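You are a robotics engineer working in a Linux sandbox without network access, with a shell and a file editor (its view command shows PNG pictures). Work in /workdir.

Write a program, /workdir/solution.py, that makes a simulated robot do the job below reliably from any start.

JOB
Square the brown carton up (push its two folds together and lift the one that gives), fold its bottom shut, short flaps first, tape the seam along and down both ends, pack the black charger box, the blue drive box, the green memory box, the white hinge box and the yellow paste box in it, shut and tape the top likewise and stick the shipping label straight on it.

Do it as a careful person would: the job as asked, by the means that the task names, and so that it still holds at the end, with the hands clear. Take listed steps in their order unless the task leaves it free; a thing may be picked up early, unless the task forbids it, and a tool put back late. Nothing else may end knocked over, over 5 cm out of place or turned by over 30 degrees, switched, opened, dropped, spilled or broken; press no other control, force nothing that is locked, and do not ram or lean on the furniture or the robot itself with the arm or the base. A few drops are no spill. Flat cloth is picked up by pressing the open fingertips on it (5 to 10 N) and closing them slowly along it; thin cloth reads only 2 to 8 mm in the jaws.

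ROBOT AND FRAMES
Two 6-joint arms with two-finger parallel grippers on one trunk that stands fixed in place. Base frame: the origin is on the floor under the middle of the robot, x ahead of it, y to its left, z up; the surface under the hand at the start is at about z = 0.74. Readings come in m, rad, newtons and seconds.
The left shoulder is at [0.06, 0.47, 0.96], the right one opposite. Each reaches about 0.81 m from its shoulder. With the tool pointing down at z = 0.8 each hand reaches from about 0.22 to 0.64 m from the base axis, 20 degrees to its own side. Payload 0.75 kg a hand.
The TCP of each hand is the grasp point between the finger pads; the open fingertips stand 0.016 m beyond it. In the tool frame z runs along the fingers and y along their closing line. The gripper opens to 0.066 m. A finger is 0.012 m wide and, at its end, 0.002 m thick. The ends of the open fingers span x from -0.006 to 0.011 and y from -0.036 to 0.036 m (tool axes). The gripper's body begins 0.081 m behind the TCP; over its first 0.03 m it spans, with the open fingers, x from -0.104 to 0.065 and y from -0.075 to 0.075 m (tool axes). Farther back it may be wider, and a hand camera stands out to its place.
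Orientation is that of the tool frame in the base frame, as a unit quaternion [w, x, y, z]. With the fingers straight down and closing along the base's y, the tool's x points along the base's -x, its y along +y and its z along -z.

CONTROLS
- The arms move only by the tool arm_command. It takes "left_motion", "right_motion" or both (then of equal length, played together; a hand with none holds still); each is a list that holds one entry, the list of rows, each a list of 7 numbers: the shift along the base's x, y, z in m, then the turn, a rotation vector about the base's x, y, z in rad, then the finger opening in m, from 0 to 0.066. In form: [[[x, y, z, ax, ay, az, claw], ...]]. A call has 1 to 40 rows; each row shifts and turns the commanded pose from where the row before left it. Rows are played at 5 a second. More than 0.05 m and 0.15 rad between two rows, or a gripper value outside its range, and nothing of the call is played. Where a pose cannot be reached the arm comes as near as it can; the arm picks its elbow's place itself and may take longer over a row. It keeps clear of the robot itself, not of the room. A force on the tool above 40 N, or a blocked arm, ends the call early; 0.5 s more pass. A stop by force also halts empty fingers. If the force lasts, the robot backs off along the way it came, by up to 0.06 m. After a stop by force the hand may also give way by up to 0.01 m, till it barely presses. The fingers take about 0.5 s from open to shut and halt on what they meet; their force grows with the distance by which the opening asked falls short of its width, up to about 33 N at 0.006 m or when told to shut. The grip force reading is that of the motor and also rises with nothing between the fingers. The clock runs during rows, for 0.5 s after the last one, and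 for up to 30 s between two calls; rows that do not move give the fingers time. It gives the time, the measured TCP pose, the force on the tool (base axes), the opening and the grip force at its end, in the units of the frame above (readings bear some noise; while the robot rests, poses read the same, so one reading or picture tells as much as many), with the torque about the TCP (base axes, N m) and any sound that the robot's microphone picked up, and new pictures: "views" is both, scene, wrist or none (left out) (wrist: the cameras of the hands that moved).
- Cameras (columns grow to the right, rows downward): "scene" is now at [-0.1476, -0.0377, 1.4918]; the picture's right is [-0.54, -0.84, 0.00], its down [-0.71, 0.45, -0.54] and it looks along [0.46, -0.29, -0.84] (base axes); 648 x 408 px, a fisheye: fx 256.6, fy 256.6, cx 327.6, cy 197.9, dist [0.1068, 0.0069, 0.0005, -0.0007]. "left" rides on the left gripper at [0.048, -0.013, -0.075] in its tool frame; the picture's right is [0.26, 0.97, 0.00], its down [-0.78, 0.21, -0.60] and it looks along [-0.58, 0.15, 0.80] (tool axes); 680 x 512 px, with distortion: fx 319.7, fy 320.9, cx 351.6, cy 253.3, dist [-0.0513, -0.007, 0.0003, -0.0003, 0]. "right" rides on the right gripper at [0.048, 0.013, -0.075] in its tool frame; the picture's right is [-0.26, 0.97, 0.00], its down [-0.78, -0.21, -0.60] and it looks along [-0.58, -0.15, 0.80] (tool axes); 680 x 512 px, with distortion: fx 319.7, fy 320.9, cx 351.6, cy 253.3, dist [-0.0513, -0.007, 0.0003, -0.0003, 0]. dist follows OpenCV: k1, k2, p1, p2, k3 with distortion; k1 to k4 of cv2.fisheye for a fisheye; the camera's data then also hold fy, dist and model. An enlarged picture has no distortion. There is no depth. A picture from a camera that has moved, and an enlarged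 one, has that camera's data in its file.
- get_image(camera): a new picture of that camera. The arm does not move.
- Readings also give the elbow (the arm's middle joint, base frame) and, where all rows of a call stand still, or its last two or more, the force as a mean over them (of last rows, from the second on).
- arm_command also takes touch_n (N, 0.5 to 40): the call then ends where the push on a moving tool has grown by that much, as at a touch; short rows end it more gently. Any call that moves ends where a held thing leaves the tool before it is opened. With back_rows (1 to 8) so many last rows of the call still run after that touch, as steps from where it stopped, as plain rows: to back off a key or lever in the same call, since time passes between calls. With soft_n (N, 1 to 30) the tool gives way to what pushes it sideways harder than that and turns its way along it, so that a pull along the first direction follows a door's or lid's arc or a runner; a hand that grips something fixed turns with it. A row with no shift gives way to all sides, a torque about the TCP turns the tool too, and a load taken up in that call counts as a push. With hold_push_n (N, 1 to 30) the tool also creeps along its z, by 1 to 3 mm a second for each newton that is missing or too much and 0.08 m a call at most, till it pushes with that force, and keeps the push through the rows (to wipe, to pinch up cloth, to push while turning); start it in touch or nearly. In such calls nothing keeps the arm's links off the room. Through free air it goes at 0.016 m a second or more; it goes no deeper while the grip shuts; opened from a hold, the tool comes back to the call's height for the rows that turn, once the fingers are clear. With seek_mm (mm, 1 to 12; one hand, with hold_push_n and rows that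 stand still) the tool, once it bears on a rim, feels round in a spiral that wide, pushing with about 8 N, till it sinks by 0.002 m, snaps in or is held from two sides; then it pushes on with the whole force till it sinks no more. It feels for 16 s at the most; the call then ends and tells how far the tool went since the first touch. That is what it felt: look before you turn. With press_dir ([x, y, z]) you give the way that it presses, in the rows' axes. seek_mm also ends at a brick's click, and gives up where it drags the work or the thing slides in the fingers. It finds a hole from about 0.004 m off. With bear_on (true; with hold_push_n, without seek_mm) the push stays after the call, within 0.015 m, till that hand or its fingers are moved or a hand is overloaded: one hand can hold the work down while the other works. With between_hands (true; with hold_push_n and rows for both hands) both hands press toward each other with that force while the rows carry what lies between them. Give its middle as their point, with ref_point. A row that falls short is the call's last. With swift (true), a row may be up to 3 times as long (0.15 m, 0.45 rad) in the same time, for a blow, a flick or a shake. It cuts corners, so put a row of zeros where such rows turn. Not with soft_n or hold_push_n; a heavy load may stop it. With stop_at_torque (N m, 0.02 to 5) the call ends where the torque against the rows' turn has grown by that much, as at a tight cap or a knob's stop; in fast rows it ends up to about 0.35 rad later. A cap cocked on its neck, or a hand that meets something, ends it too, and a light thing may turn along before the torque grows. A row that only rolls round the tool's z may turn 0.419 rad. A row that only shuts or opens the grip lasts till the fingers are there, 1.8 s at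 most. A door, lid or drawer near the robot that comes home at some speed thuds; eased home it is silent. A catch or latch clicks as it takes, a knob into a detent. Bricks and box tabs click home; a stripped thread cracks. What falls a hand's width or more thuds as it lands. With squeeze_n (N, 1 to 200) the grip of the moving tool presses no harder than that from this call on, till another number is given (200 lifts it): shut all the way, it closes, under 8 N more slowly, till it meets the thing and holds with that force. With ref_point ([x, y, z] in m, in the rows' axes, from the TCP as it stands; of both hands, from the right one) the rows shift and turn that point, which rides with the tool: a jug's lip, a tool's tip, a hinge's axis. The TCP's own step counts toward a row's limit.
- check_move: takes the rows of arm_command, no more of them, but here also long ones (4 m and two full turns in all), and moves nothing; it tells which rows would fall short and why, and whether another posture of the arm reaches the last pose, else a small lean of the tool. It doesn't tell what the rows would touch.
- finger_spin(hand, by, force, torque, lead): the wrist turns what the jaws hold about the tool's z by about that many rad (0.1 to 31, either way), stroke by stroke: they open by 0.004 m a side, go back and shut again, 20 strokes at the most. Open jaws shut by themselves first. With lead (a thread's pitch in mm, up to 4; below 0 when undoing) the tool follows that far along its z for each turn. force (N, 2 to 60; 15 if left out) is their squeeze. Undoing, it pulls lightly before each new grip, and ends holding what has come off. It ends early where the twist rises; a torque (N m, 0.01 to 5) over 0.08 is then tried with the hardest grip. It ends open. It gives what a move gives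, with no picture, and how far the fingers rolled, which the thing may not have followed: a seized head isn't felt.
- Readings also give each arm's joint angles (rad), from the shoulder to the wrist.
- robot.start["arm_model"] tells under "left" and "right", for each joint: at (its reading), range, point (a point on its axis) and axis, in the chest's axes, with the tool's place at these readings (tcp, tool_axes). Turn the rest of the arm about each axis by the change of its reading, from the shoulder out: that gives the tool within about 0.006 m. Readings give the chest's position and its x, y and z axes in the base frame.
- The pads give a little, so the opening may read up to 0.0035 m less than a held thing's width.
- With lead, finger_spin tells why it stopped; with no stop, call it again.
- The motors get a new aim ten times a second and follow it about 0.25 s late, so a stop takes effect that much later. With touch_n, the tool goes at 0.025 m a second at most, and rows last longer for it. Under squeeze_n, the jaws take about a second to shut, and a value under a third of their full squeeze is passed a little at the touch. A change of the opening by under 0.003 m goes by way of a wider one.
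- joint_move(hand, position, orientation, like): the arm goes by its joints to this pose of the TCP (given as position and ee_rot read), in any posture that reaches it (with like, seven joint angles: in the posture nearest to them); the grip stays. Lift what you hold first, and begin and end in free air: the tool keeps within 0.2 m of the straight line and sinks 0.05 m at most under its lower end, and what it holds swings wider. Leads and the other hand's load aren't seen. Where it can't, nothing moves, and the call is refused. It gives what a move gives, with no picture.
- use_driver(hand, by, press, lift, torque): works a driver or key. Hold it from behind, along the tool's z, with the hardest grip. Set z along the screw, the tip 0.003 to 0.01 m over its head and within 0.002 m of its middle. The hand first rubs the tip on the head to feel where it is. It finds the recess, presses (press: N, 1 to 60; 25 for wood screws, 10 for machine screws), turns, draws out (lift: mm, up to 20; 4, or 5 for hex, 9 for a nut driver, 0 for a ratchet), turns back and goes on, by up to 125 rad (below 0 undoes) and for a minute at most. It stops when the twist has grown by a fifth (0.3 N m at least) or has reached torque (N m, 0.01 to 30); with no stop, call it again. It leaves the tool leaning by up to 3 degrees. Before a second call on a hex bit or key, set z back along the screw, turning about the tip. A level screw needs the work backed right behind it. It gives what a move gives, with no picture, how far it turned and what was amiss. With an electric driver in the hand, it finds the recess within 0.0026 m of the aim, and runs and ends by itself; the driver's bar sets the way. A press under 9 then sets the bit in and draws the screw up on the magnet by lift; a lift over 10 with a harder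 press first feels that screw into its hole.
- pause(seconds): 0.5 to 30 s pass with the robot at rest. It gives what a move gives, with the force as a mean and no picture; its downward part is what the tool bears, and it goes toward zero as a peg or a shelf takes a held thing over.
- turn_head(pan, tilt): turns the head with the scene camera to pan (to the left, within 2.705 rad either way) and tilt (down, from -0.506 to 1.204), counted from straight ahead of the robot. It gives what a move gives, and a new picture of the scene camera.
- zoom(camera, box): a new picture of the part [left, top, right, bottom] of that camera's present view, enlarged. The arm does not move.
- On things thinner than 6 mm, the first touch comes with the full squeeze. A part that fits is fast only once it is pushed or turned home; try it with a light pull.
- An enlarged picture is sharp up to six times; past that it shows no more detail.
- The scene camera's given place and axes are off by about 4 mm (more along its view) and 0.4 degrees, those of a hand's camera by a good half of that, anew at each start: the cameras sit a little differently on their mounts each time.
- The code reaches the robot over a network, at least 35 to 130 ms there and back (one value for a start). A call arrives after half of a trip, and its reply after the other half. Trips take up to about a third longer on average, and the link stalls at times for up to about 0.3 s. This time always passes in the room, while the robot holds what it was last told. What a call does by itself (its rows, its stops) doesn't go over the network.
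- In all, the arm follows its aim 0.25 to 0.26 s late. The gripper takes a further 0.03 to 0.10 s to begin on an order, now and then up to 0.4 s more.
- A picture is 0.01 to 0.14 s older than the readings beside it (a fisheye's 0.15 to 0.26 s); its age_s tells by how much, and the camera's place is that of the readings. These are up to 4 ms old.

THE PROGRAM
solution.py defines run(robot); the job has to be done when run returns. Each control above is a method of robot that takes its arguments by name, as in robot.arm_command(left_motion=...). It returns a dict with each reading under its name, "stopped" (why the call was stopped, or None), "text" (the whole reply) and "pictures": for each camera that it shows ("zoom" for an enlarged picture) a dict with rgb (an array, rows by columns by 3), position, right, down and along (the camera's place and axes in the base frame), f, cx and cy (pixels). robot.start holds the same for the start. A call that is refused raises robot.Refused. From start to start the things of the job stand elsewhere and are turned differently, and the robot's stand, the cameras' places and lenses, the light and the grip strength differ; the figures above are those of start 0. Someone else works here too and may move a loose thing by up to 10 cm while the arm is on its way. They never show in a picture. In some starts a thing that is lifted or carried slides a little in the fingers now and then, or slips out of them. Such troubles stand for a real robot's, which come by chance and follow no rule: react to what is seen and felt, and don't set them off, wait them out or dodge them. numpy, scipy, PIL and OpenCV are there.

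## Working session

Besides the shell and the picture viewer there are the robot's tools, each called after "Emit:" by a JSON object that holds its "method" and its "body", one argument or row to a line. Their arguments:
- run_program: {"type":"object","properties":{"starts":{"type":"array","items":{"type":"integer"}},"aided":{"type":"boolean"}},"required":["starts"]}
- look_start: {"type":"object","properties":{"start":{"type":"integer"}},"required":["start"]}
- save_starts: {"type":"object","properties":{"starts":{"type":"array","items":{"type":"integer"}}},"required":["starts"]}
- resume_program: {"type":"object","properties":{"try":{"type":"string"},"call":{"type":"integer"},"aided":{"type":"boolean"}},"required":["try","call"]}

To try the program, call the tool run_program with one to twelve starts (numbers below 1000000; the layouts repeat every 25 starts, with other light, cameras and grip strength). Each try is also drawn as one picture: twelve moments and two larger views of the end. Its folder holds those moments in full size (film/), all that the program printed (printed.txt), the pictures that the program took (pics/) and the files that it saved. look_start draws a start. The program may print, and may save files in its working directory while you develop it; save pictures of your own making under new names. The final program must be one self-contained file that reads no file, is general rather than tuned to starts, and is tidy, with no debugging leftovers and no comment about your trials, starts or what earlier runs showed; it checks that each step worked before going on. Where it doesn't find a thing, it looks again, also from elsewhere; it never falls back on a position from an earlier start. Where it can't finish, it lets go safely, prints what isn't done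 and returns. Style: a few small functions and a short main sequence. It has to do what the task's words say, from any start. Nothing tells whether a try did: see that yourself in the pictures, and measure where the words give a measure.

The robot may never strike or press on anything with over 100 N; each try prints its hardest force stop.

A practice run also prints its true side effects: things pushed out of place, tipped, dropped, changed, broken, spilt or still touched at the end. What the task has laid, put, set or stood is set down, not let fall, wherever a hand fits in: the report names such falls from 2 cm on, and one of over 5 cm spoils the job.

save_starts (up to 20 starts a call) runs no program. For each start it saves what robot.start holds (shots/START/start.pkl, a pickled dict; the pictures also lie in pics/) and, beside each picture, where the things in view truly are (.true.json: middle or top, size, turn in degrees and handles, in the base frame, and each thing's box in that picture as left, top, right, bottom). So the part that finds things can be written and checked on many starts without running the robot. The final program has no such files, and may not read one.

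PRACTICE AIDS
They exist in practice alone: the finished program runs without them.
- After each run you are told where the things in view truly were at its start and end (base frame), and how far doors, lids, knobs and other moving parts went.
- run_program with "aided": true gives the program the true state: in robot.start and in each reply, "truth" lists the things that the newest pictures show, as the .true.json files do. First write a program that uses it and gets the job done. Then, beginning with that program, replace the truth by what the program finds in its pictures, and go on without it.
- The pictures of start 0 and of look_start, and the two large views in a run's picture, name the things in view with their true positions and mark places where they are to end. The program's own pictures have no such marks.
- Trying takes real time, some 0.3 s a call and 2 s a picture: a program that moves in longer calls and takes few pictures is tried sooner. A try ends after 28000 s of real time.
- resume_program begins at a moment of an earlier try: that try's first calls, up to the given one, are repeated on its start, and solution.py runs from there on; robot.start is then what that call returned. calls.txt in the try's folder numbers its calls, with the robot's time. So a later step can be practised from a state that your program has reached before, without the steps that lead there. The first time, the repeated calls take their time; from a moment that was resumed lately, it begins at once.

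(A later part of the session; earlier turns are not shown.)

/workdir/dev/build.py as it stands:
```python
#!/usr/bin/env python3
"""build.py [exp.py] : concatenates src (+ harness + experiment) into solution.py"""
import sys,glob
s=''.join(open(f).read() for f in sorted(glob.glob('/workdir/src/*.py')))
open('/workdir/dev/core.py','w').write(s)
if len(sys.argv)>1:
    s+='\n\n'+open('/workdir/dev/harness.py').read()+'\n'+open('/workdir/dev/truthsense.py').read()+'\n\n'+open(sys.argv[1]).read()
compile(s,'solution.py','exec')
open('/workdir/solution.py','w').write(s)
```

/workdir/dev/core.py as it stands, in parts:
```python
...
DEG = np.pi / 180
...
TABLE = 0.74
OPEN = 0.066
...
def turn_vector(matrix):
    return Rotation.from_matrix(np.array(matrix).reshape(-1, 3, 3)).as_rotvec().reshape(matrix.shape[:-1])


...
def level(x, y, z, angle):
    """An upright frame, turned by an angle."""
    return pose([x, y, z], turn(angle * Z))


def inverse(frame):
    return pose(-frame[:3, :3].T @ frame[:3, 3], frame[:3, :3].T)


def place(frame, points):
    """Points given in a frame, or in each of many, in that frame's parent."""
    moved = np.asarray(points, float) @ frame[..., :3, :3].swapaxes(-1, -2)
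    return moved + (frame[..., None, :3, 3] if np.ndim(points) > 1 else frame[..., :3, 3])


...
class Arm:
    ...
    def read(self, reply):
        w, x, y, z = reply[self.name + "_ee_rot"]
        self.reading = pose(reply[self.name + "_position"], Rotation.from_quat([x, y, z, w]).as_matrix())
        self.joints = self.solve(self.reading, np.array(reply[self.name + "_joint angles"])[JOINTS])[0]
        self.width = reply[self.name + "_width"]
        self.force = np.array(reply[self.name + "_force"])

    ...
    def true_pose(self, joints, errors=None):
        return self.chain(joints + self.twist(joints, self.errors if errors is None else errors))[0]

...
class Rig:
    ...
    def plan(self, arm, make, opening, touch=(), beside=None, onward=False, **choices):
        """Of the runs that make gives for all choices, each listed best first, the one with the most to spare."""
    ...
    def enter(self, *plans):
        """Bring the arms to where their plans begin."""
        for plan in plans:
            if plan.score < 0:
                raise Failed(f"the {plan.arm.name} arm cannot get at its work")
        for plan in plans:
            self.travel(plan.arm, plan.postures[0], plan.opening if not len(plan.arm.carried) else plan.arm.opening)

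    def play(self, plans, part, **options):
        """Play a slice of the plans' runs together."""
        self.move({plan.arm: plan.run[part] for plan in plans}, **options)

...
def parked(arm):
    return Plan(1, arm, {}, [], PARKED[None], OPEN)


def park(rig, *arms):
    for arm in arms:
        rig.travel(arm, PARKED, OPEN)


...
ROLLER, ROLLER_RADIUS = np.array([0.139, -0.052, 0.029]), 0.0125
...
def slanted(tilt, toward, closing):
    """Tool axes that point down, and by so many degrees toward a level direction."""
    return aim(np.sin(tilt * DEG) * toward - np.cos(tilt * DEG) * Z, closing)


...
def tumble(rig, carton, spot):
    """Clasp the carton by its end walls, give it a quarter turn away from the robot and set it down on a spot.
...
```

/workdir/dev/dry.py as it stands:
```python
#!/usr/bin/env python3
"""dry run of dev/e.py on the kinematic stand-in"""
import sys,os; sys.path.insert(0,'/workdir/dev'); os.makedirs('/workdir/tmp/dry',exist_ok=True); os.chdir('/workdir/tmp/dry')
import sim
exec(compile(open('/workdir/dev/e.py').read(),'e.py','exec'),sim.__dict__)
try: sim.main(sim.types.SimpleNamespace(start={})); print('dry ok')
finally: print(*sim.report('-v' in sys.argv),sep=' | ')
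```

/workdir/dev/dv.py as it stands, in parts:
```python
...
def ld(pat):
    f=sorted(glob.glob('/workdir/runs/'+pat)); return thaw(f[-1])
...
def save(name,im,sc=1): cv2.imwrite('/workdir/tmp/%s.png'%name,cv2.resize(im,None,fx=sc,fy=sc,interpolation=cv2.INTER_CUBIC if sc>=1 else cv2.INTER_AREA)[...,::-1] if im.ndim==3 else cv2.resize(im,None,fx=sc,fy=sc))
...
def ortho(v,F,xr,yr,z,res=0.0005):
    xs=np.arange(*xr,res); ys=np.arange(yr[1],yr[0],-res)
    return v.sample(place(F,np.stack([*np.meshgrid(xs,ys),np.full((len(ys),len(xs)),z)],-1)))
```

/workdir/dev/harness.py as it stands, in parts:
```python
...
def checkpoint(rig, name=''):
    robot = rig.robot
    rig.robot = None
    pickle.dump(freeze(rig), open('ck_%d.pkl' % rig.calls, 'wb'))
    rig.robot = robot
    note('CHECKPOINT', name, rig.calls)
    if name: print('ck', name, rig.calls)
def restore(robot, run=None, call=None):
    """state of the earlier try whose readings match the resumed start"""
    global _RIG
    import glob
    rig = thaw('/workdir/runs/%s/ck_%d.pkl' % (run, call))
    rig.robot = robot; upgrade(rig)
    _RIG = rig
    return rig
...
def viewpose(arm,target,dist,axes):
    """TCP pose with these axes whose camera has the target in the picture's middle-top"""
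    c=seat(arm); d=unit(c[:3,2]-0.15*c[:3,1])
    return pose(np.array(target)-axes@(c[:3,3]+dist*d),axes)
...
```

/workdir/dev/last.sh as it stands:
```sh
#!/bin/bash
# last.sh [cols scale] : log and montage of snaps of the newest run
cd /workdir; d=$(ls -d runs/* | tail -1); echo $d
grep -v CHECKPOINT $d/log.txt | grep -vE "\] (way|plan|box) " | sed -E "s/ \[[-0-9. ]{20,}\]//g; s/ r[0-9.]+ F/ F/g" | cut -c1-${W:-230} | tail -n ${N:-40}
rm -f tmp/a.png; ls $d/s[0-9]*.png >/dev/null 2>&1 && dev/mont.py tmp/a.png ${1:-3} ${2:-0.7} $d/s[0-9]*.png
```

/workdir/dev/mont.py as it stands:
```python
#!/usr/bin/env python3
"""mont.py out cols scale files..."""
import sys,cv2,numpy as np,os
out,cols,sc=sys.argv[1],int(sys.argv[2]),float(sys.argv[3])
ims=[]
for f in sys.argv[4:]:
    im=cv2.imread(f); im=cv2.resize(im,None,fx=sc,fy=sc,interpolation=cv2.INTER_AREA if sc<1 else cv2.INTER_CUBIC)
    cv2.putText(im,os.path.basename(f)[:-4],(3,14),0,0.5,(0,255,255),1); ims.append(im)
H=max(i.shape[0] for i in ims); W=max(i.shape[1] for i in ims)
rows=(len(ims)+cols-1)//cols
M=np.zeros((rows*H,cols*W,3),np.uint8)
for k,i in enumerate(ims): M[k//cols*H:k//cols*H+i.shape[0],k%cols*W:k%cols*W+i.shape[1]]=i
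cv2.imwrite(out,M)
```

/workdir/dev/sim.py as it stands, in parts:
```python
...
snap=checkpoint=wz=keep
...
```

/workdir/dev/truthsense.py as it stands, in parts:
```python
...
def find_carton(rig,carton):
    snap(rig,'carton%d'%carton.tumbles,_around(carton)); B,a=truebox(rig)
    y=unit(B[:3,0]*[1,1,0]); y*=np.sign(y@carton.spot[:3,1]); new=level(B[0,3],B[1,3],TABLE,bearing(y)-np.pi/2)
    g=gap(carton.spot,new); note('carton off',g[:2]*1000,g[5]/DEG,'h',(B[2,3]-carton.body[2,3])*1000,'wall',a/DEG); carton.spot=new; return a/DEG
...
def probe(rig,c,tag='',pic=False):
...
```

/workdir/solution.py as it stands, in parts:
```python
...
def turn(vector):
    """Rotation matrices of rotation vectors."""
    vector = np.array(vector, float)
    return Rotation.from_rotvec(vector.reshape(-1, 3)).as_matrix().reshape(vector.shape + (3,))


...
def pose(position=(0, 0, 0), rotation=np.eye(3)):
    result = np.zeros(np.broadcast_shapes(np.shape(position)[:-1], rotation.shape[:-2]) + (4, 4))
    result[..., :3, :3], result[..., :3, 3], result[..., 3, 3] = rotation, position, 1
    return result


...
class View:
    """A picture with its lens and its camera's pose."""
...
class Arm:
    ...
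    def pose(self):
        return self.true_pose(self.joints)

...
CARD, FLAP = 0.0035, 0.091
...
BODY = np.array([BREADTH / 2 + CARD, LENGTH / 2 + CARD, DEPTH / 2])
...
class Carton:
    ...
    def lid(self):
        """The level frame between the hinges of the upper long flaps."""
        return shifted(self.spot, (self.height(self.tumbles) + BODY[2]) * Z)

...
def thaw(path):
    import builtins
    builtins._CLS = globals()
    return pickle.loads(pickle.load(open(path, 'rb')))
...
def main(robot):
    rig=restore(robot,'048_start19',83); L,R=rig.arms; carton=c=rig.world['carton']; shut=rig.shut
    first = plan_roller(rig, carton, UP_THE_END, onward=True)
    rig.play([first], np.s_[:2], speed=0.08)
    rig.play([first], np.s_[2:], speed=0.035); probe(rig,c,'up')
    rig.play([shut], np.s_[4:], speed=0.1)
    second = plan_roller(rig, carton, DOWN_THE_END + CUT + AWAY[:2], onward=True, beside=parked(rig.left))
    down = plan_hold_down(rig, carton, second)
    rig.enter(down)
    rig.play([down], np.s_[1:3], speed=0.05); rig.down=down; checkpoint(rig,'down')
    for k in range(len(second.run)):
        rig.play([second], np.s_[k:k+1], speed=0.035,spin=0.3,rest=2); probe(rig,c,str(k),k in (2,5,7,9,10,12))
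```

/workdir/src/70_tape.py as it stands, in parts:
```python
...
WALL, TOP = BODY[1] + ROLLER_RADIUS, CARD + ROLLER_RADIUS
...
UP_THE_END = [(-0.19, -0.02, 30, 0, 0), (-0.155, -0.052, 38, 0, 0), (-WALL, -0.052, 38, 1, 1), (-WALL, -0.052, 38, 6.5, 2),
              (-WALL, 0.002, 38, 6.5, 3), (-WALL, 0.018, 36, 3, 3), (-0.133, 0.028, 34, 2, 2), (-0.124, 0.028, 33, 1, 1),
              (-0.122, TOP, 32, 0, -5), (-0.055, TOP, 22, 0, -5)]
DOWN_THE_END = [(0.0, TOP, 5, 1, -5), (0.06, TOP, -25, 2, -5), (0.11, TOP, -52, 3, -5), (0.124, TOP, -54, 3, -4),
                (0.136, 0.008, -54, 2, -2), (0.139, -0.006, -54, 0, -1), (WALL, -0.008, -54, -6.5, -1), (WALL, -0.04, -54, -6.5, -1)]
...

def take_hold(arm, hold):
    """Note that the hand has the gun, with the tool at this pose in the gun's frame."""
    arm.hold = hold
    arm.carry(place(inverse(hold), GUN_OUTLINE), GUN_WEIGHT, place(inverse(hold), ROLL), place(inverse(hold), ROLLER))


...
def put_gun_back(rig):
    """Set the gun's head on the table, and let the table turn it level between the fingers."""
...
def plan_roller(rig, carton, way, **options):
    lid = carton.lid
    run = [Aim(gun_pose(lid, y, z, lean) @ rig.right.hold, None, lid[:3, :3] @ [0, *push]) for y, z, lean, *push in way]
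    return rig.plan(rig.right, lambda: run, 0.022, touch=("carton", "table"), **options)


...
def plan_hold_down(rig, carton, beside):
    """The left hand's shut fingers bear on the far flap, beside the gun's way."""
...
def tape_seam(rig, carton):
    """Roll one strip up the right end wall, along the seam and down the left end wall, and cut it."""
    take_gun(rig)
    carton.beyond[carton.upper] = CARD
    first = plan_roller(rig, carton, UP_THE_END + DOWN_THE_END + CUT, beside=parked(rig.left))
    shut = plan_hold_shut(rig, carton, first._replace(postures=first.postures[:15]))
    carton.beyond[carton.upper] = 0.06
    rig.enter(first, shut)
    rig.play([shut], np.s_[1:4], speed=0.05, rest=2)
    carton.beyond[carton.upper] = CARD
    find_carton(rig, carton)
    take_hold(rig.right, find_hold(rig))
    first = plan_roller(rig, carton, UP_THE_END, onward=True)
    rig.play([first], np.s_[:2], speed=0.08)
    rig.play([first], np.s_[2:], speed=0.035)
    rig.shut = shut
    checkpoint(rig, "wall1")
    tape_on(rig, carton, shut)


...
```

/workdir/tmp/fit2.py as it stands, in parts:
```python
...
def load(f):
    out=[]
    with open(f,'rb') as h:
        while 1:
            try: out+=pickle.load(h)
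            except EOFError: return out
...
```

View /workdir/tmp/a.png

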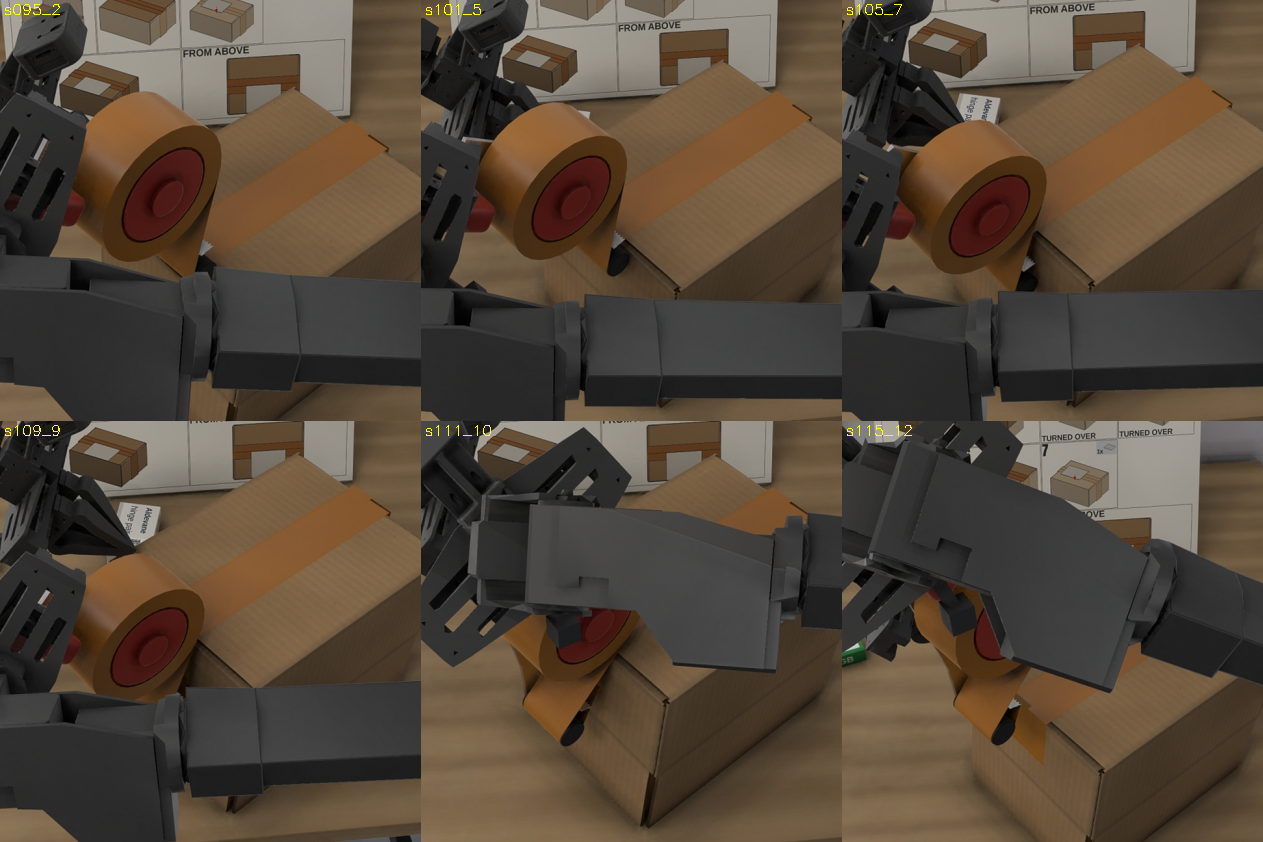

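```bash
cd /workdir && grep -vE "\] (way|plan|box|snap) " runs/042_start19/log.txt | cut -c1-200 | tail -32; sed -n '/^def main/,$p' runs/042_start19/solution.py | cut -c1-220; cat > tmp/w.py <<'E'
import sys; sys.path.insert(0,'/workdir/dev')
from dv import *
rig=thaw('/workdir/runs/049_start19/ck_89.pkl'); c=rig.world['carton']
import glob
f=sorted(glob.glob('/workdir/runs/049_start19/pics/*zoom.json'))[-1]; p=json.load(open(f)); p['rgb']=cv2.imread(f[:-5]+'.png')[...,::-1]
v=View(p); v.pose=v.told@pose(rig.head_errors[:3],turn(rig.head_errors[3:]))
F=c.lid@pose([0,BODY[1],CARD],np.c_[-X,Z,Y]); im=ortho(v,F,(-0.1,0.1),(-0.12,0.03),0,0.0005).copy()
for z in range(0,100,10): cv2.line(im,(120,60+2*z),(135,60+2*z),(255,255,0),1)
im2=ortho(v,c.lid@pose(CARD*Z,turn(-Z*np.pi/2)),(-0.14,0.14),(-0.075,0.075),0,0.0005)
save('a',np.hstack([im,im2[:len(im)]]))
E
python3 tmp/w.py
```

```text
[148] t344  L p[0.437 0.123 1.005] e[ 0  0 -1] r0.3 F[ 4 -3  0] w66.1  
[148] route left 0.2784
[149] t353  L p[0.445 0.072 0.853] e[-2  2 -1] r0.3 F[ 0 -1  2] w66.1 [0.4 0.8 1.6 1.8 1.2 0.7] 
[150] t355  L p[0.442 0.032 0.853] e[-2  0 -1] r0.3 F[-3  2  2] w66.1  
[151] t359  R p[ 0.433 -0.151  1.121] e[-3  5  3] r1.5 F[-3 -4 -2] w21.7 [ 0.9  0.   1.5 -0.5  1.   1.4]  heard: rip, rip, rip
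[152] t363  L p[ 0.426 -0.11   0.853] e[-3 -1  0] r0.3 F[-4  6  3] w66.1 [0.7 1.1 1.1 2.  0.9 1. ] R p[ 0.422 -0.295  1.123] e[-1  1  2] r0.6 F[2 2 1] w21.7 [ 0.6 -0.3  1.9 -0.3  0.8  1.1] 
[153] t365  R p[ 0.422 -0.275  1.13 ] e[-2  6  3] r1.2 F[-2 -2 -1] w21.7  
[154] truegun [ 1.559  1.291 -1.647] [ 0.38   0.379 -1.511] [-0.167  0.021  0.006 -0.067  0.072]
[154] ROLLER [-0.058 72.264 16.929] 16.4521 F [-1.858 -2.499 -0.6  ] T [0.351 0.005 0.07 ]
[155] t368  R p[ 0.43  -0.183  1.147] e[-3  5  3] r1.0 F[-2 -4 -2] w21.7   heard: rip, rip
[156] truegun [ 2.737  0.974 -0.579] [ 0.444  0.098 -3.943] [-0.047  0.055 -0.686  0.336  0.397]
[156] ROLLER [ -0.071 112.887  16.544] 1.1089 F [-1.905 -4.489 -2.2  ] T [0.264 0.084 0.01 ]
[156] CHECKPOINT end 156
[157] t372  R p[ 0.436 -0.1    1.145] e[-4  7 -2] r1.1 F[-3 -6 -7] w21.7  
[158] truegun [0.571 0.606 0.174] [ 0.323 -0.34  -1.106] [-0.087 -0.337 -0.966  0.024 -0.07 ]
[158] ROLLER [ -4.158 161.401   9.927] -9.294 F [-2.848 -6.281 -6.8  ] T [ 0.189  0.017 -0.01 ]
[159] t374  R p[ 0.439 -0.091  1.116] e[-3  4 -4] r0.4 F[-1 -1 -4] w21.7  
[160] truegun [ 3.899 -2.063 -0.089] [-0.248 -1.162 -3.922] [ 0.085 -0.235 -0.581 -0.154  0.239]
[160] ROLLER [  0.846 161.444 -19.256] -12.0379 F [-0.798 -1.176 -4.3  ] T [ 0.221 -0.     0.06 ]
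[161] t376  R p[ 0.44  -0.099  1.096] e[-1  1 -4] r0.6 F[ 4  6 -1] w21.7   heard: snap
[162] truegun [ 5.346 -0.17   0.955] [ 0.131 -1.445 -5.618] [-0.033 -0.098 -0.278 -0.096  0.077]
[162] ROLLER [  3.303 155.679 -38.063] -11.5537 F [ 2.903  6.788 -1.1  ] T [ 0.096 -0.062  0.   ]
[163] t377  R p[ 0.438 -0.103  1.081] e[-3  3 -4] r0.8 F[5 8 0] w21.7  
[164] truegun [ 4.559 -0.259  0.429] [ 0.393 -1.363 -4.504] [ 0.049 -0.424 -1.102 -0.165  0.24 ]
[164] ROLLER [  0.248 174.563 -53.946] -11.262 F [ 4.344  8.624 -0.5  ] T [ 0.201 -0.002  0.03 ]
[165] t381  R p[ 0.439 -0.114  1.173] e[-1  1 -1] r0.4 F[5 9 0] w21.7 [ 1.   0.4  0.7 -0.6  1.6  1. ] 
[166] truegun [ 3.913 -0.202 -0.107] [ 0.221 -0.734 -5.086] [ 0.032 -0.092 -0.582 -0.332  0.366]
[166] ROLLER [  3.246 188.826  38.945] -4.4392 F [4.472 9.439 0.1  ] T [ 0.077 -0.073 -0.01 ]
[167] t382  L p[ 0.436 -0.048  0.853] e[ 2  3 -1] r0.6 F[ 4 -4 -4] w66.1  
[168] CHECKPOINT cut 168
```

View /workdir/tmp/a.png

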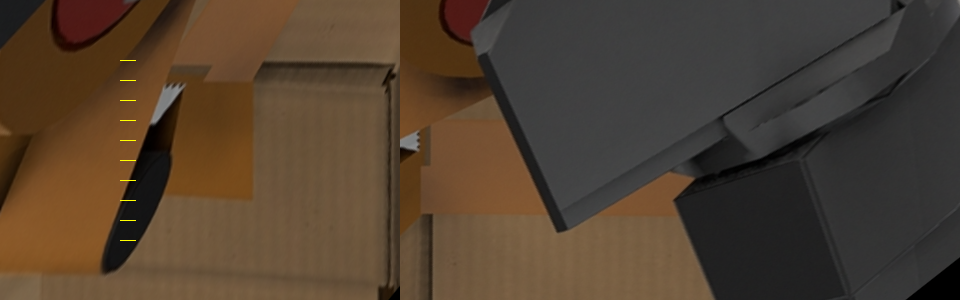

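```bash
cd /workdir
cat > tmp/w.py <<'E'
import sys; sys.path.insert(0,'/workdir/dev')
from dv import *
rig=thaw('/workdir/runs/049_start19/ck_89.pkl'); c=rig.world['carton']; R=rig.right
for run in ('048','049'):
    raw=[]
    with open(f'/workdir/runs/{run}_start19/raw.pkl','rb') as f:
        try:
            while 1: raw+=pickle.load(f)
        except EOFError: pass
    L={int(l[1:l.index(']')]):l for l in open(f'/workdir/runs/{run}_start19/log.txt') if 'PROBE' in l}
    for r in raw:
        if r[1]=='right' and r[0]+1 in L:
            G=inverse(c.lid)@R.true_pose(r[4])@inverse(R.hold)@pose(ROLLER); M=G[:3,:3]@np.c_[-Z,-Y,-X].T
            l=L[r[0]+1]; print(np.round(G[:3,3]*1000),np.round(turn_vector(M)/DEG,1),l[l.index('want'):l.index('slip')],r[4].round(1))
E
python3 tmp/w.py
```

```text
[  -0. -136.  -59.] [37.6  0.4  0.2] want [-136.  -55.] true [  -1. -136.  -59.] rot [37.  0.  1.]  [-0.3  0.5  1.2  1.1  1.3 -0.8]
[  -0. -132.  -58.] [37.6  0.5  0.7] want [-136.  -55.] true [  -1. -137.  -64.] rot [35.  0.  1.]  [-0.2  0.5  1.2  1.1  1.3 -0.8]
[  -1. -129.  -33.] [37.8  0.8  0.9] want [-136.  -30.] true [  -3. -135.  -41.] rot [35.  1.  2.]  [-0.2  0.5  1.2  1.   1.4 -0.7]
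[  -0. -129.   -7.] [37.8  0.8  0.5] want [-136.   -4.] true [  -3. -136.  -15.] rot [35.  1.  2.]  [-0.2  0.5  1.1  1.   1.4 -0.6]
[  -0. -129.    9.] [36.   0.6  0.5] want [-134.   10.] true [  -3. -136.    1.] rot [33.  1.  2.]  [-0.2  0.5  1.1  1.   1.4 -0.6]
[   1. -120.   22.] [34.5  0.2  0.6] want [-128.   21.] true [  -3. -123.   17.] rot [33. -0.  3.]  [-0.2  0.4  1.1  1.   1.4 -0.6]
[   0. -111.   17.] [32.3  0.3  0.7] want [-117.   16.] true [  -4. -110.   16.] rot [32.  1.  2.]  [-0.2  0.4  1.2  1.   1.4 -0.6]
[  0. -94.  17.] [30.5  0.2  0.5] want [-100.   16.] true [ -5. -93.  17.] rot [31.  1.  2.]  [-0.1  0.3  1.3  0.9  1.3 -0.6]
[ -1. -74.  17.] [27.2  0.3  0.5] want [-80.  16.] true [ -6. -72.  17.] rot [28.  1.  2.]  [-0.1  0.2  1.4  0.9  1.2 -0.6]
[ -1. -44.  17.] [22.4  0.2  0.8] want [-50.  16.] true [ -7. -42.  17.] rot [23.  1.  3.]  [ 0.   0.1  1.4  0.8  1.1 -0.5]
[ -2. -56.  17.] [22.2  0.  -0. ] want [-55.  16.] true [ -7. -55.  16.] rot [22.  1.  2.]  [ 0.   0.1  1.4  0.8  1.1 -0.5]
[-1.  4. 17.] [ 5.1 -0.   0. ] want [ 0. 16.] true [-7.  4. 17.] rot [6. 1. 1.]  [ 0.4 -0.1  1.5  0.3  0.9 -0.1]
[-0. 68. 15.] [-24.7  -0.2   0.4] want [60. 16.] true [-6. 66. 15.] rot [-24.   1.   1.]  [ 1.1  0.1  1.4 -0.6  1.2  0.5]
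[ -3. 125.  10.] [-51.3  -0.4   1.1] want [110.  16.] true [-10. 120.  15.] rot [-52.   1.   1.]  [ 1.4  0.5  1.  -1.   1.5  0.5]
[ -5. 140.   4.] [-52.4  -0.1   1.3] want [124.  16.] true [-12. 136.   7.] rot [-53.   1.   2.]  [ 1.4  0.6  0.9 -1.   1.6  0.5]
[ -4. 147.   0.] [-53.    0.1   0.8] want [136.   8.] true [-11. 145.   2.] rot [-53.   1.   2.]  [ 1.5  0.7  0.9 -1.   1.6  0.5]
[ -3. 145. -11.] [-53.8   0.    0.5] want [139.  -6.] true [-12. 140.  -8.] rot [-54.   2.   1.]  [ 1.5  0.7  0.9 -1.   1.6  0.5]
[  0. 128. -12.] [-54.1   0.9  -0.6] want [136.  -8.] true [ -8. 140. -22.] rot [-48.   2.  -2.]  [ 1.4  0.6  0.9 -1.   1.6  0.5]
[  0. 127. -41.] [-54.3   0.8  -0.4] want [136. -40.] true [ -8. 139. -51.] rot [-48.   2.  -2.]  [ 1.4  0.6  1.  -1.   1.5  0.6]
[ -3. 142. -45.] [-53.9   0.4   0.1] want [140. -42.] true [-11. 153. -56.] rot [-48.   2.  -1.]  [ 1.5  0.7  1.  -1.   1.6  0.6]
[ -2. 142. -66.] [-48.1   0.3  -0.1] want [141. -62.] true [-11. 154. -76.] rot [-43.   2.  -2.]  [ 1.4  0.6  1.1 -1.   1.5  0.7]
[  0. 153. -58.] [-25.7  -1.    0.9] want [143. -61.] true [ -9. 168. -63.] rot [-20.   1.  -0.]  [ 1.3  0.3  1.4 -0.7  1.1  0.8]
[ -3. 162. -54.] [-30.    0.6   0.2] want [160. -50.] true [ -6. 174. -60.] rot [-25.   1.   1.]  [ 1.3  0.4  1.3 -0.8  1.3  0.7]
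[  0. 170.  45.] [-30.    0.1  -0.1] want [170.  50.] true [ -5. 182.  39.] rot [-25.   1.   1.]  [ 1.3  0.4  0.8 -0.7  1.5  0.5]
```

```bash
cd /workdir && python3 - <<'E'
p='/workdir/src/70_tape.py'; s=open(p).read()
a=s.index('DOWN_THE_END ='); b=s.index('def take_hold')
s=s[:a]+'''DOWN_THE_END = [(0.0, TOP, 5, 1, -5), (0.06, TOP, -25, 1, -5), (0.105, TOP, -52, 1, -5), (0.122, TOP, -55, 2, -4),
                (0.136, 0.008, -56, 2, -2), (0.14, -0.005, -57, 0, -1), (WALL, -0.005, -57, -6, -1), (WALL, -0.042, -57, -6, -1)]
CUT = [(0.143, -0.044, -55, 0, 0), (0.147, -0.058, -46, 0, -1), (0.17, -0.055, -28, 1, 0), (0.185, 0.04, -28, 0, 0)]
# The loaded gun twists a little between the fingers, and its roller would steer off the seam.
STEER = -2 * DEG


def gun_pose(lid, y, z, lean):
    """The gun's frame with its roller over the seam's line."""
    return lid @ pose([0, y, z], turn(STEER * Z) @ turn(lean * DEG * X) @ np.c_[-Z, -Y, -X]) @ pose(-ROLLER)


'''+s[b:]
a=s.index('    rig.shut = shut')
s=s[:a]+'''    probe(rig, carton, "up")
    rig.play([shut], np.s_[4:], speed=0.1)
    second = plan_roller(rig, carton, DOWN_THE_END + CUT, onward=True, beside=parked(rig.left))
    down = plan_hold_down(rig, carton, second)
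    rig.enter(down)
    rig.play([down], np.s_[1:3], speed=0.05)
    rig.play([second], np.s_[:3], speed=0.045, spin=0.4)
    probe(rig, carton, "top")
    rig.play([second], np.s_[3:len(DOWN_THE_END)], speed=0.03)
    probe(rig, carton, "wall2")
    rig.play([second], np.s_[len(DOWN_THE_END):], speed=0.06, spin=0.4)
    rig.play([down], np.s_[3:], speed=0.1)
    put_gun_back(rig)
'''
open(p,'w').write(s)
E
cat > dev/e.py <<'E'
def main(robot):
    rig=restore(robot,'046_start19',74); L,R=rig.arms; c=rig.world['carton']
    tape_seam(rig,c); find_carton(rig,c); checkpoint(rig,'taped')
    tumble(rig,c,level(0.44,-0.17,TABLE,10*DEG)); find_carton(rig,c); checkpoint(rig,'lying')
    tumble(rig,c,level(0.43,-0.2,TABLE,33*DEG)); find_carton(rig,c); checkpoint(rig,'upright')
E
python3 dev/build.py dev/e.py && python3 dev/dry.py -v
```

```text
dry ok
take_gun r 0.62 [-4]  | plan_roller r 0.83 []  | plan_hold_shut l 0.89 [45, 0.08]  | plan_roller r 1.00 []  | plan_roller r 0.94 []  | plan_hold_down l 0.69 [55, -45, 0.075, 0.1, 0]  | put_gun_back r 0.64 [8]  | tumble r 0.76 [43, -20]  | tumble l 0.48 [5] body/trunk@7% | tumble r 0.77 [43, 0]  | tumble l 0.93 [25] 
```

Emit:
{"method": "resume_program", "body": {
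  "try": "046_start19",
  "call": 74,
  "aided": true
}}

```text
start 19: the program ran to its end; ended at 355 s after 45 calls; force stops 0; side effects: none; picture: runs/050_start19/film.png
truly, at the start (base frame, m): brown carton middle [0.46, -0.025, 0.742], turned -90.0 degrees; black charger box middle [0.313, 0.214, 0.758], turned -87.0 degrees; brown carton inside top [0.415, -0.025, 0.833], turned -90.0 degrees; blue drive box middle [0.425, 0.274, 0.751], turned 50.0 degrees; green memory box middle [0.642, 0.118, 0.749], turned -72.0 degrees; white hinge box middle [0.668, -0.095, 0.754], turned 164.0 degrees; yellow paste box middle [0.648, -0.287, 0.751], turned -82.0 degrees; shipping label middle [0.558, 0.25, 0.815], turned -90.0 degrees; brown carton back bottom flap middle [0.364, -0.205, 0.752], turned to 0.0 degrees (shut 90.0, open 0.0); label feeder middle [0.581, 0.25, 0.777], turned -90.0 degrees; brown carton back wall middle [0.46, -0.205, 0.752], turned to 178.0 degrees (shut 90.0, open 0.0); brown carton front bottom flap middle [0.364, -0.025, 0.742], turned to 0.0 degrees (shut 90.0, open 0.0); brown carton left bottom flap middle [0.368, 0.005, 0.749], turned to 0.0 degrees (shut 90.0, open 0.0); lithium cell middle [0.396, 0.393, 0.755], turned 90.0 degrees; lithium cell middle [0.434, 0.393, 0.755], turned -90.0 degrees; brown carton left wall middle [0.46, 0.005, 0.749], turned to 2.0 degrees (shut 90.0, open 0.0)
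truly, at the end (base frame, m): brown carton middle [0.51, -0.15, 0.793], turned -58.0 degrees; black charger box middle [0.313, 0.214, 0.758], turned -87.0 degrees; brown carton inside top [0.432, -0.198, 0.748], turned -58.0 degrees; green memory box middle [0.642, 0.118, 0.749], turned -72.0 degrees; white hinge box middle [0.668, -0.095, 0.754], turned 164.0 degrees; yellow paste box middle [0.648, -0.287, 0.751], turned -82.0 degrees; shipping label middle [0.558, 0.25, 0.815], turned -90.0 degrees; brown carton right top flap middle [0.499, -0.304, 0.885], turned to 0.0 degrees (shut 90.0, open 0.0); brown carton left top flap middle [0.368, -0.098, 0.885], turned to -0.0 degrees (shut 90.0, open 0.0); brown carton left wall middle [0.369, -0.098, 0.792], turned to 87.9 degrees (shut 90.0, open 0.0); brown carton right wall middle [0.499, -0.304, 0.792], turned to 87.9 degrees (shut 90.0, open 0.0); brown carton right bottom flap middle [0.473, -0.266, 0.746], turned to 89.8 degrees (shut 90.0, open 0.0); brown carton left bottom flap middle [0.394, -0.136, 0.746], turned to 89.8 degrees (shut 90.0, open 0.0); red tape gun middle [0.462, -0.458, 0.769], turned 18.0 degrees; brown carton front top flap middle [0.509, -0.15, 0.889], turned to 1.0 degrees (shut 90.0, open 0.0); brown carton front bottom flap middle [0.471, -0.174, 0.742], turned to 89.9 degrees (shut 90.0, open 0.0)
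truly, parts that move: brown carton back bottom flap turns from 90 (shut) to 0 (open) degrees: 0 at the start, 0 to 90.3 on the way, 90.1 at the end; brown carton back wall turns from 90 (shut) to 0 (open) degrees: 178 at the start, 91.5 to 178 on the way, 92.1 at the end; brown carton front bottom flap turns from 90 (shut) to 0 (open) degrees: 0 at the start, 0 to 90.2 on the way, 89.9 at the end; brown carton left bottom flap turns from 90 (shut) to 0 (open) degrees: 0 at the start, 0 to 90.1 on the way, 89.8 at the end; brown carton left wall turns from 90 (shut) to 0 (open) degrees: 2 at the start, 2 to 88.5 on the way, 87.9 at the end; brown carton right bottom flap turns from 90 (shut) to 0 (open) degrees: 88.8 at the start, 88.8 to 90.1 on the way, 89.8 at the end; brown carton left top flap turns from 90 (shut) to 0 (open) degrees: -0 at the start, -0 to -0 on the way, -0 at the end; brown carton front top flap turns from 90 (shut) to 0 (open) degrees: 1.9 at the start, 1 to 1.9 on the way, 1 at the end
ck taped 102
ck lying 111
ck upright 119
```

```bash
cd /workdir && dev/last.sh 3 0.6 >/dev/null; grep -E "PROBE|off|snap\b.*heard|heard: .*snap|stopped" $(ls -d runs/* | tail -1)/log.txt | cut -c1-200
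```

```text
[82] carton off [ 2.323 -0.514] -0.477 h -0.5 wall 88.4
[86] PROBE up want [-55.  16.] true [  -4. -125.   13.] rot [11. -2. -5.] slip [ 0.  0. -0.] F [-1. 12. -9.] w23.0 heard: rip, rip
[92] PROBE top want [105.  16.] true [-11.  -4.  14.] rot [-52.  -1.   6.] slip [ -1. 107.  -0.] F [6. 6. 6.] w21.5 heard: rip, rip
[93] t271  R p[0.317 0.026 1.047] e[ 24 -14  16] r4.3 F[ 1 -2  9] w23.8 [ 1.4  0.7  0.9 -1.1  1.6  0.5]  heard: snap, rip, rip
[94] PROBE wall2 want [136. -42.] true [ -9. -26.  16.] rot [-70.   4.   6.] slip [ -1. 107.  -0.] F [ 0.  2. -9.] w23.8 heard: snap, rip, rip
[97] t284  R p[ 0.352 -0.272  1.322] e[ 1 -1 -1] r0.2 F[3 4 1] w21.8 [ 0.9 -0.1  0.9 -0.6  1.7  1.4]  heard: snap
[102] carton off [-62.687  86.985] -7.993 h -0.5 wall 87.9
[111] carton off [0.462 0.735] -1.9509 h -0.1896 wall 87.9
[119] carton off [ 3.941 -1.312] -1.0552 h -1.0 wall 87.9
```

View /workdir/tmp/a.png

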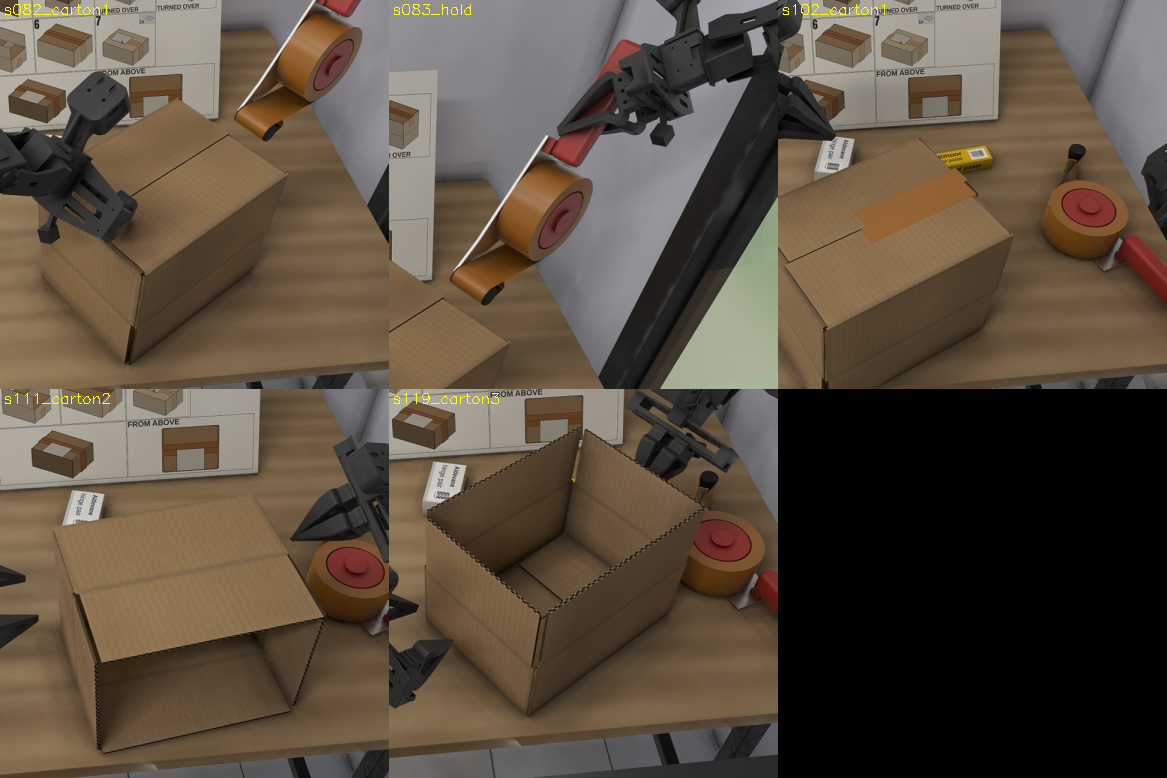

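```bash
cd /workdir
python3 - <<'E'
p='/workdir/src/70_tape.py'; s=open(p).read()
s=s.replace("""(-0.133, 0.028, 34, 2, 2), (-0.124, 0.028, 33, 1, 1),
              (-0.122, TOP, 32, 0, -5), (-0.055, TOP, 22, 0, -5)]""","""(-0.133, 0.028, 34, 2, 2), (-0.104, 0.026, 32, 2, 1),
              (-0.104, TOP, 30, 1, -5), (-0.055, TOP, 22, 0, -5)]""")
open(p,'w').write(s)
E
cat > dev/e.py <<'E'
def main(robot):
    rig=restore(robot,'048_start19',83); L,R=rig.arms; carton=c=rig.world['carton']; shut=rig.shut
    first = plan_roller(rig, carton, UP_THE_END, onward=True)
    rig.play([first], np.s_[:2], speed=0.08)
    rig.play([first], np.s_[2:], speed=0.035); probe(rig,c,'up')
    rig.play([shut], np.s_[4:], speed=0.1)
    second = plan_roller(rig, carton, DOWN_THE_END + CUT, onward=True, beside=parked(rig.left))
    down = plan_hold_down(rig, carton, second)
    rig.enter(down)
    rig.play([down], np.s_[1:3], speed=0.05)
    rig.play([second], np.s_[:3], speed=0.045, spin=0.4)
    probe(rig, carton, "top")
    rig.play([second], np.s_[3:len(DOWN_THE_END)], speed=0.03)
    probe(rig, carton, "wall2")
    rig.play([second], np.s_[len(DOWN_THE_END):], speed=0.06, spin=0.4)
    rig.play([down], np.s_[3:], speed=0.1)
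    put_gun_back(rig); park(rig,L); find_carton(rig,c); checkpoint(rig,'taped')
    t=place(c.lid,[0,-0.125,-0.02]); ax=slanted(55,c.lid[:3,1],c.lid[:3,0])
    p=rig.plan(R,lambda tilt,roll:[viewpose(R,t,0.2,slanted(tilt,c.lid[:3,1],roll*c.lid[:3,0]))],OPEN,tilt=(10,25,40,55,70,80),roll=(1,-1)); rig.enter(p); snap(rig,'end',arm=R)
E
python3 dev/build.py dev/e.py && python3 dev/dry.py
```

```text
dry ok
```

Emit:
{"method": "resume_program", "body": {
  "try": "048_start19",
  "call": 83,
  "aided": true
}}

```text
start 19: the program ran to its end; ended at 308 s after 22 calls; force stops 0; side effects: none; picture: runs/051_start19/film.png
truly, at the start (base frame, m): brown carton middle [0.46, -0.025, 0.742], turned -90.0 degrees; black charger box middle [0.313, 0.214, 0.758], turned -87.0 degrees; brown carton inside top [0.415, -0.025, 0.833], turned -90.0 degrees; blue drive box middle [0.425, 0.274, 0.751], turned 50.0 degrees; green memory box middle [0.642, 0.118, 0.749], turned -72.0 degrees; white hinge box middle [0.668, -0.095, 0.754], turned 164.0 degrees; yellow paste box middle [0.648, -0.287, 0.751], turned -82.0 degrees; shipping label middle [0.558, 0.25, 0.815], turned -90.0 degrees; brown carton back bottom flap middle [0.364, -0.205, 0.752], turned to 0.0 degrees (shut 90.0, open 0.0); label feeder middle [0.581, 0.25, 0.777], turned -90.0 degrees; brown carton back wall middle [0.46, -0.205, 0.752], turned to 178.0 degrees (shut 90.0, open 0.0); brown carton front bottom flap middle [0.364, -0.025, 0.742], turned to 0.0 degrees (shut 90.0, open 0.0); brown carton left bottom flap middle [0.368, 0.005, 0.749], turned to 0.0 degrees (shut 90.0, open 0.0); lithium cell middle [0.396, 0.393, 0.755], turned 90.0 degrees; lithium cell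 middle [0.434, 0.393, 0.755], turned -90.0 degrees; brown carton left wall middle [0.46, 0.005, 0.749], turned to 2.0 degrees (shut 90.0, open 0.0)
truly, at the end (base frame, m): brown carton middle [0.36, -0.247, 0.881], turned -56.0 degrees; black charger box middle [0.313, 0.214, 0.758], turned -87.0 degrees; brown carton inside top [0.436, -0.197, 0.926], turned -56.0 degrees; blue drive box middle [0.425, 0.274, 0.751], turned 50.0 degrees; green memory box middle [0.642, 0.118, 0.749], turned -72.0 degrees; white hinge box middle [0.668, -0.095, 0.754], turned 164.0 degrees; yellow paste box middle [0.648, -0.287, 0.751], turned -82.0 degrees; shipping label middle [0.558, 0.25, 0.815], turned -90.0 degrees; brown carton right bottom flap middle [0.481, -0.261, 0.928], turned to 90.0 degrees (shut 90.0, open 0.0); brown carton back bottom flap middle [0.477, -0.175, 0.932], turned to 90.2 degrees (shut 90.0, open 0.0); brown carton right wall middle [0.505, -0.3, 0.881], turned to 88.3 degrees (shut 90.0, open 0.0); brown carton front bottom flap middle [0.398, -0.222, 0.932], turned to 90.2 degrees (shut 90.0, open 0.0); brown carton back wall middle [0.515, -0.15, 0.881], turned to 91.7 degrees (shut 90.0, open 0.0); brown carton left bottom flap middle [0.394, -0.136, 0.928], turned to 90.0 degrees (shut 90.0, open 0.0); brown carton left wall middle [0.37, -0.097, 0.881], turned to 88.3 degrees (shut 90.0, open 0.0); brown carton front top flap middle [0.361, -0.247, 0.785], turned to 1.4 degrees (shut 90.0, open 0.0)
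truly, parts that move: brown carton back bottom flap turns from 90 (shut) to 0 (open) degrees: 0 at the start, 0 to 90.3 on the way, 90.2 at the end; brown carton back wall turns from 90 (shut) to 0 (open) degrees: 178 at the start, 91.6 to 178 on the way, 91.7 at the end; brown carton front bottom flap turns from 90 (shut) to 0 (open) degrees: 0 at the start, 0 to 90.3 on the way, 90.2 at the end; brown carton left bottom flap turns from 90 (shut) to 0 (open) degrees: 0 at the start, 0 to 90.1 on the way, 90 at the end; brown carton left wall turns from 90 (shut) to 0 (open) degrees: 2 at the start, 2 to 88.4 on the way, 88.3 at the end; brown carton left top flap turns from 90 (shut) to 0 (open) degrees: -0 at the start, -0 to -0 on the way, -0 at the end; brown carton right bottom flap turns from 90 (shut) to 0 (open) degrees: 90 at the start, 90 to 90 on the way, 90 at the end; brown carton front top flap turns from 90 (shut) to 0 (open) degrees: 1.4 at the start, 1.4 to 1.4 on the way, 1.4 at the end
ck taped 103
```

```bash
cd /workdir && dev/last.sh 2 0.9 >/dev/null; grep -E "PROBE|off|heard: .*snap|stopped" $(ls -d runs/* | tail -1)/log.txt | cut -c1-200
```

```text
[86] PROBE up want [-55.  16.] true [ -6. -56.  16.] rot [22. -0. -1.] slip [-0. -0. -0.] F [-5.  3. -3.] w21.7 heard: rip, rip, rip, rip
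[92] PROBE top want [105.  16.] true [ -9. 106.  15.] rot [-52.   2.  -2.] slip [-0. -0. -0.] F [5. 6. 4.] w21.7 , rip, ripheard: rip, rip, rip
[94] PROBE wall2 want [136. -42.] true [-12. 139. -53.] rot [-52.   4.  -5.] slip [-0. -0. -0.] F [-0. -6.  2.] w22.5 heard: rip
[95] t277  R p[0.309 0.007 1.163] e[-2  0 -3] r0.6 F[-1 -7 -9] w22.4 [ 1.3  0.5  0.7 -0.7  1.6  0.5]  heard: snap
[103] carton off [ 0.083 -0.133] 0.0 h -0.5 wall 88.3
```

View /workdir/tmp/a.png

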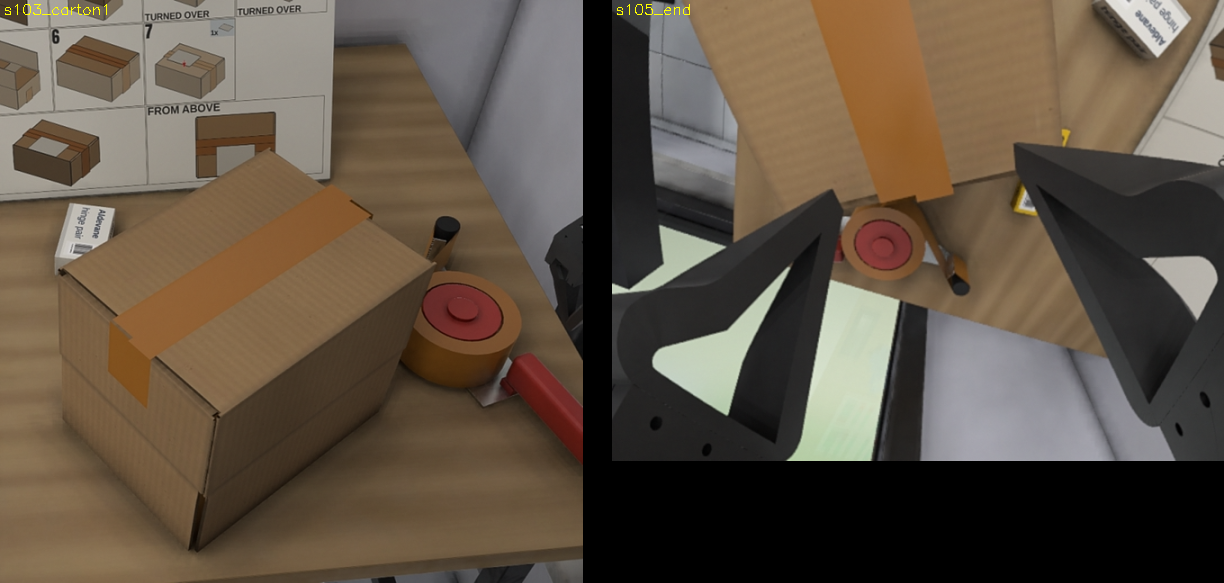

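```bash
cd /workdir && cat > tmp/w.py <<'E'
import sys; sys.path.insert(0,'/workdir/dev')
from dv import *
rig=thaw('/workdir/runs/051_start19/ck_103.pkl'); c=rig.world['carton']
v=ld('051*/103_carton1.pkl'); w=ld('051*/105_end.pkl')
F=c.lid@pose([0,BODY[1],CARD],np.c_[-X,Z,Y]); im=ortho(v,F,(-0.1,0.1),(-0.18,0.02),0,0.0005).copy()
im[:,200,1]=255
ims=[im]
for u in (v,w):
    im2=ortho(u,c.lid@pose(CARD*Z,turn(Z*np.pi/2)),(-0.14,0.14),(-0.1,0.1),0,0.0005).copy(); im2[[150,200,250],::4,1]=255; ims.append(im2)
save('a',np.hstack(ims))
E
python3 tmp/w.py
```

```text
(no output)
```

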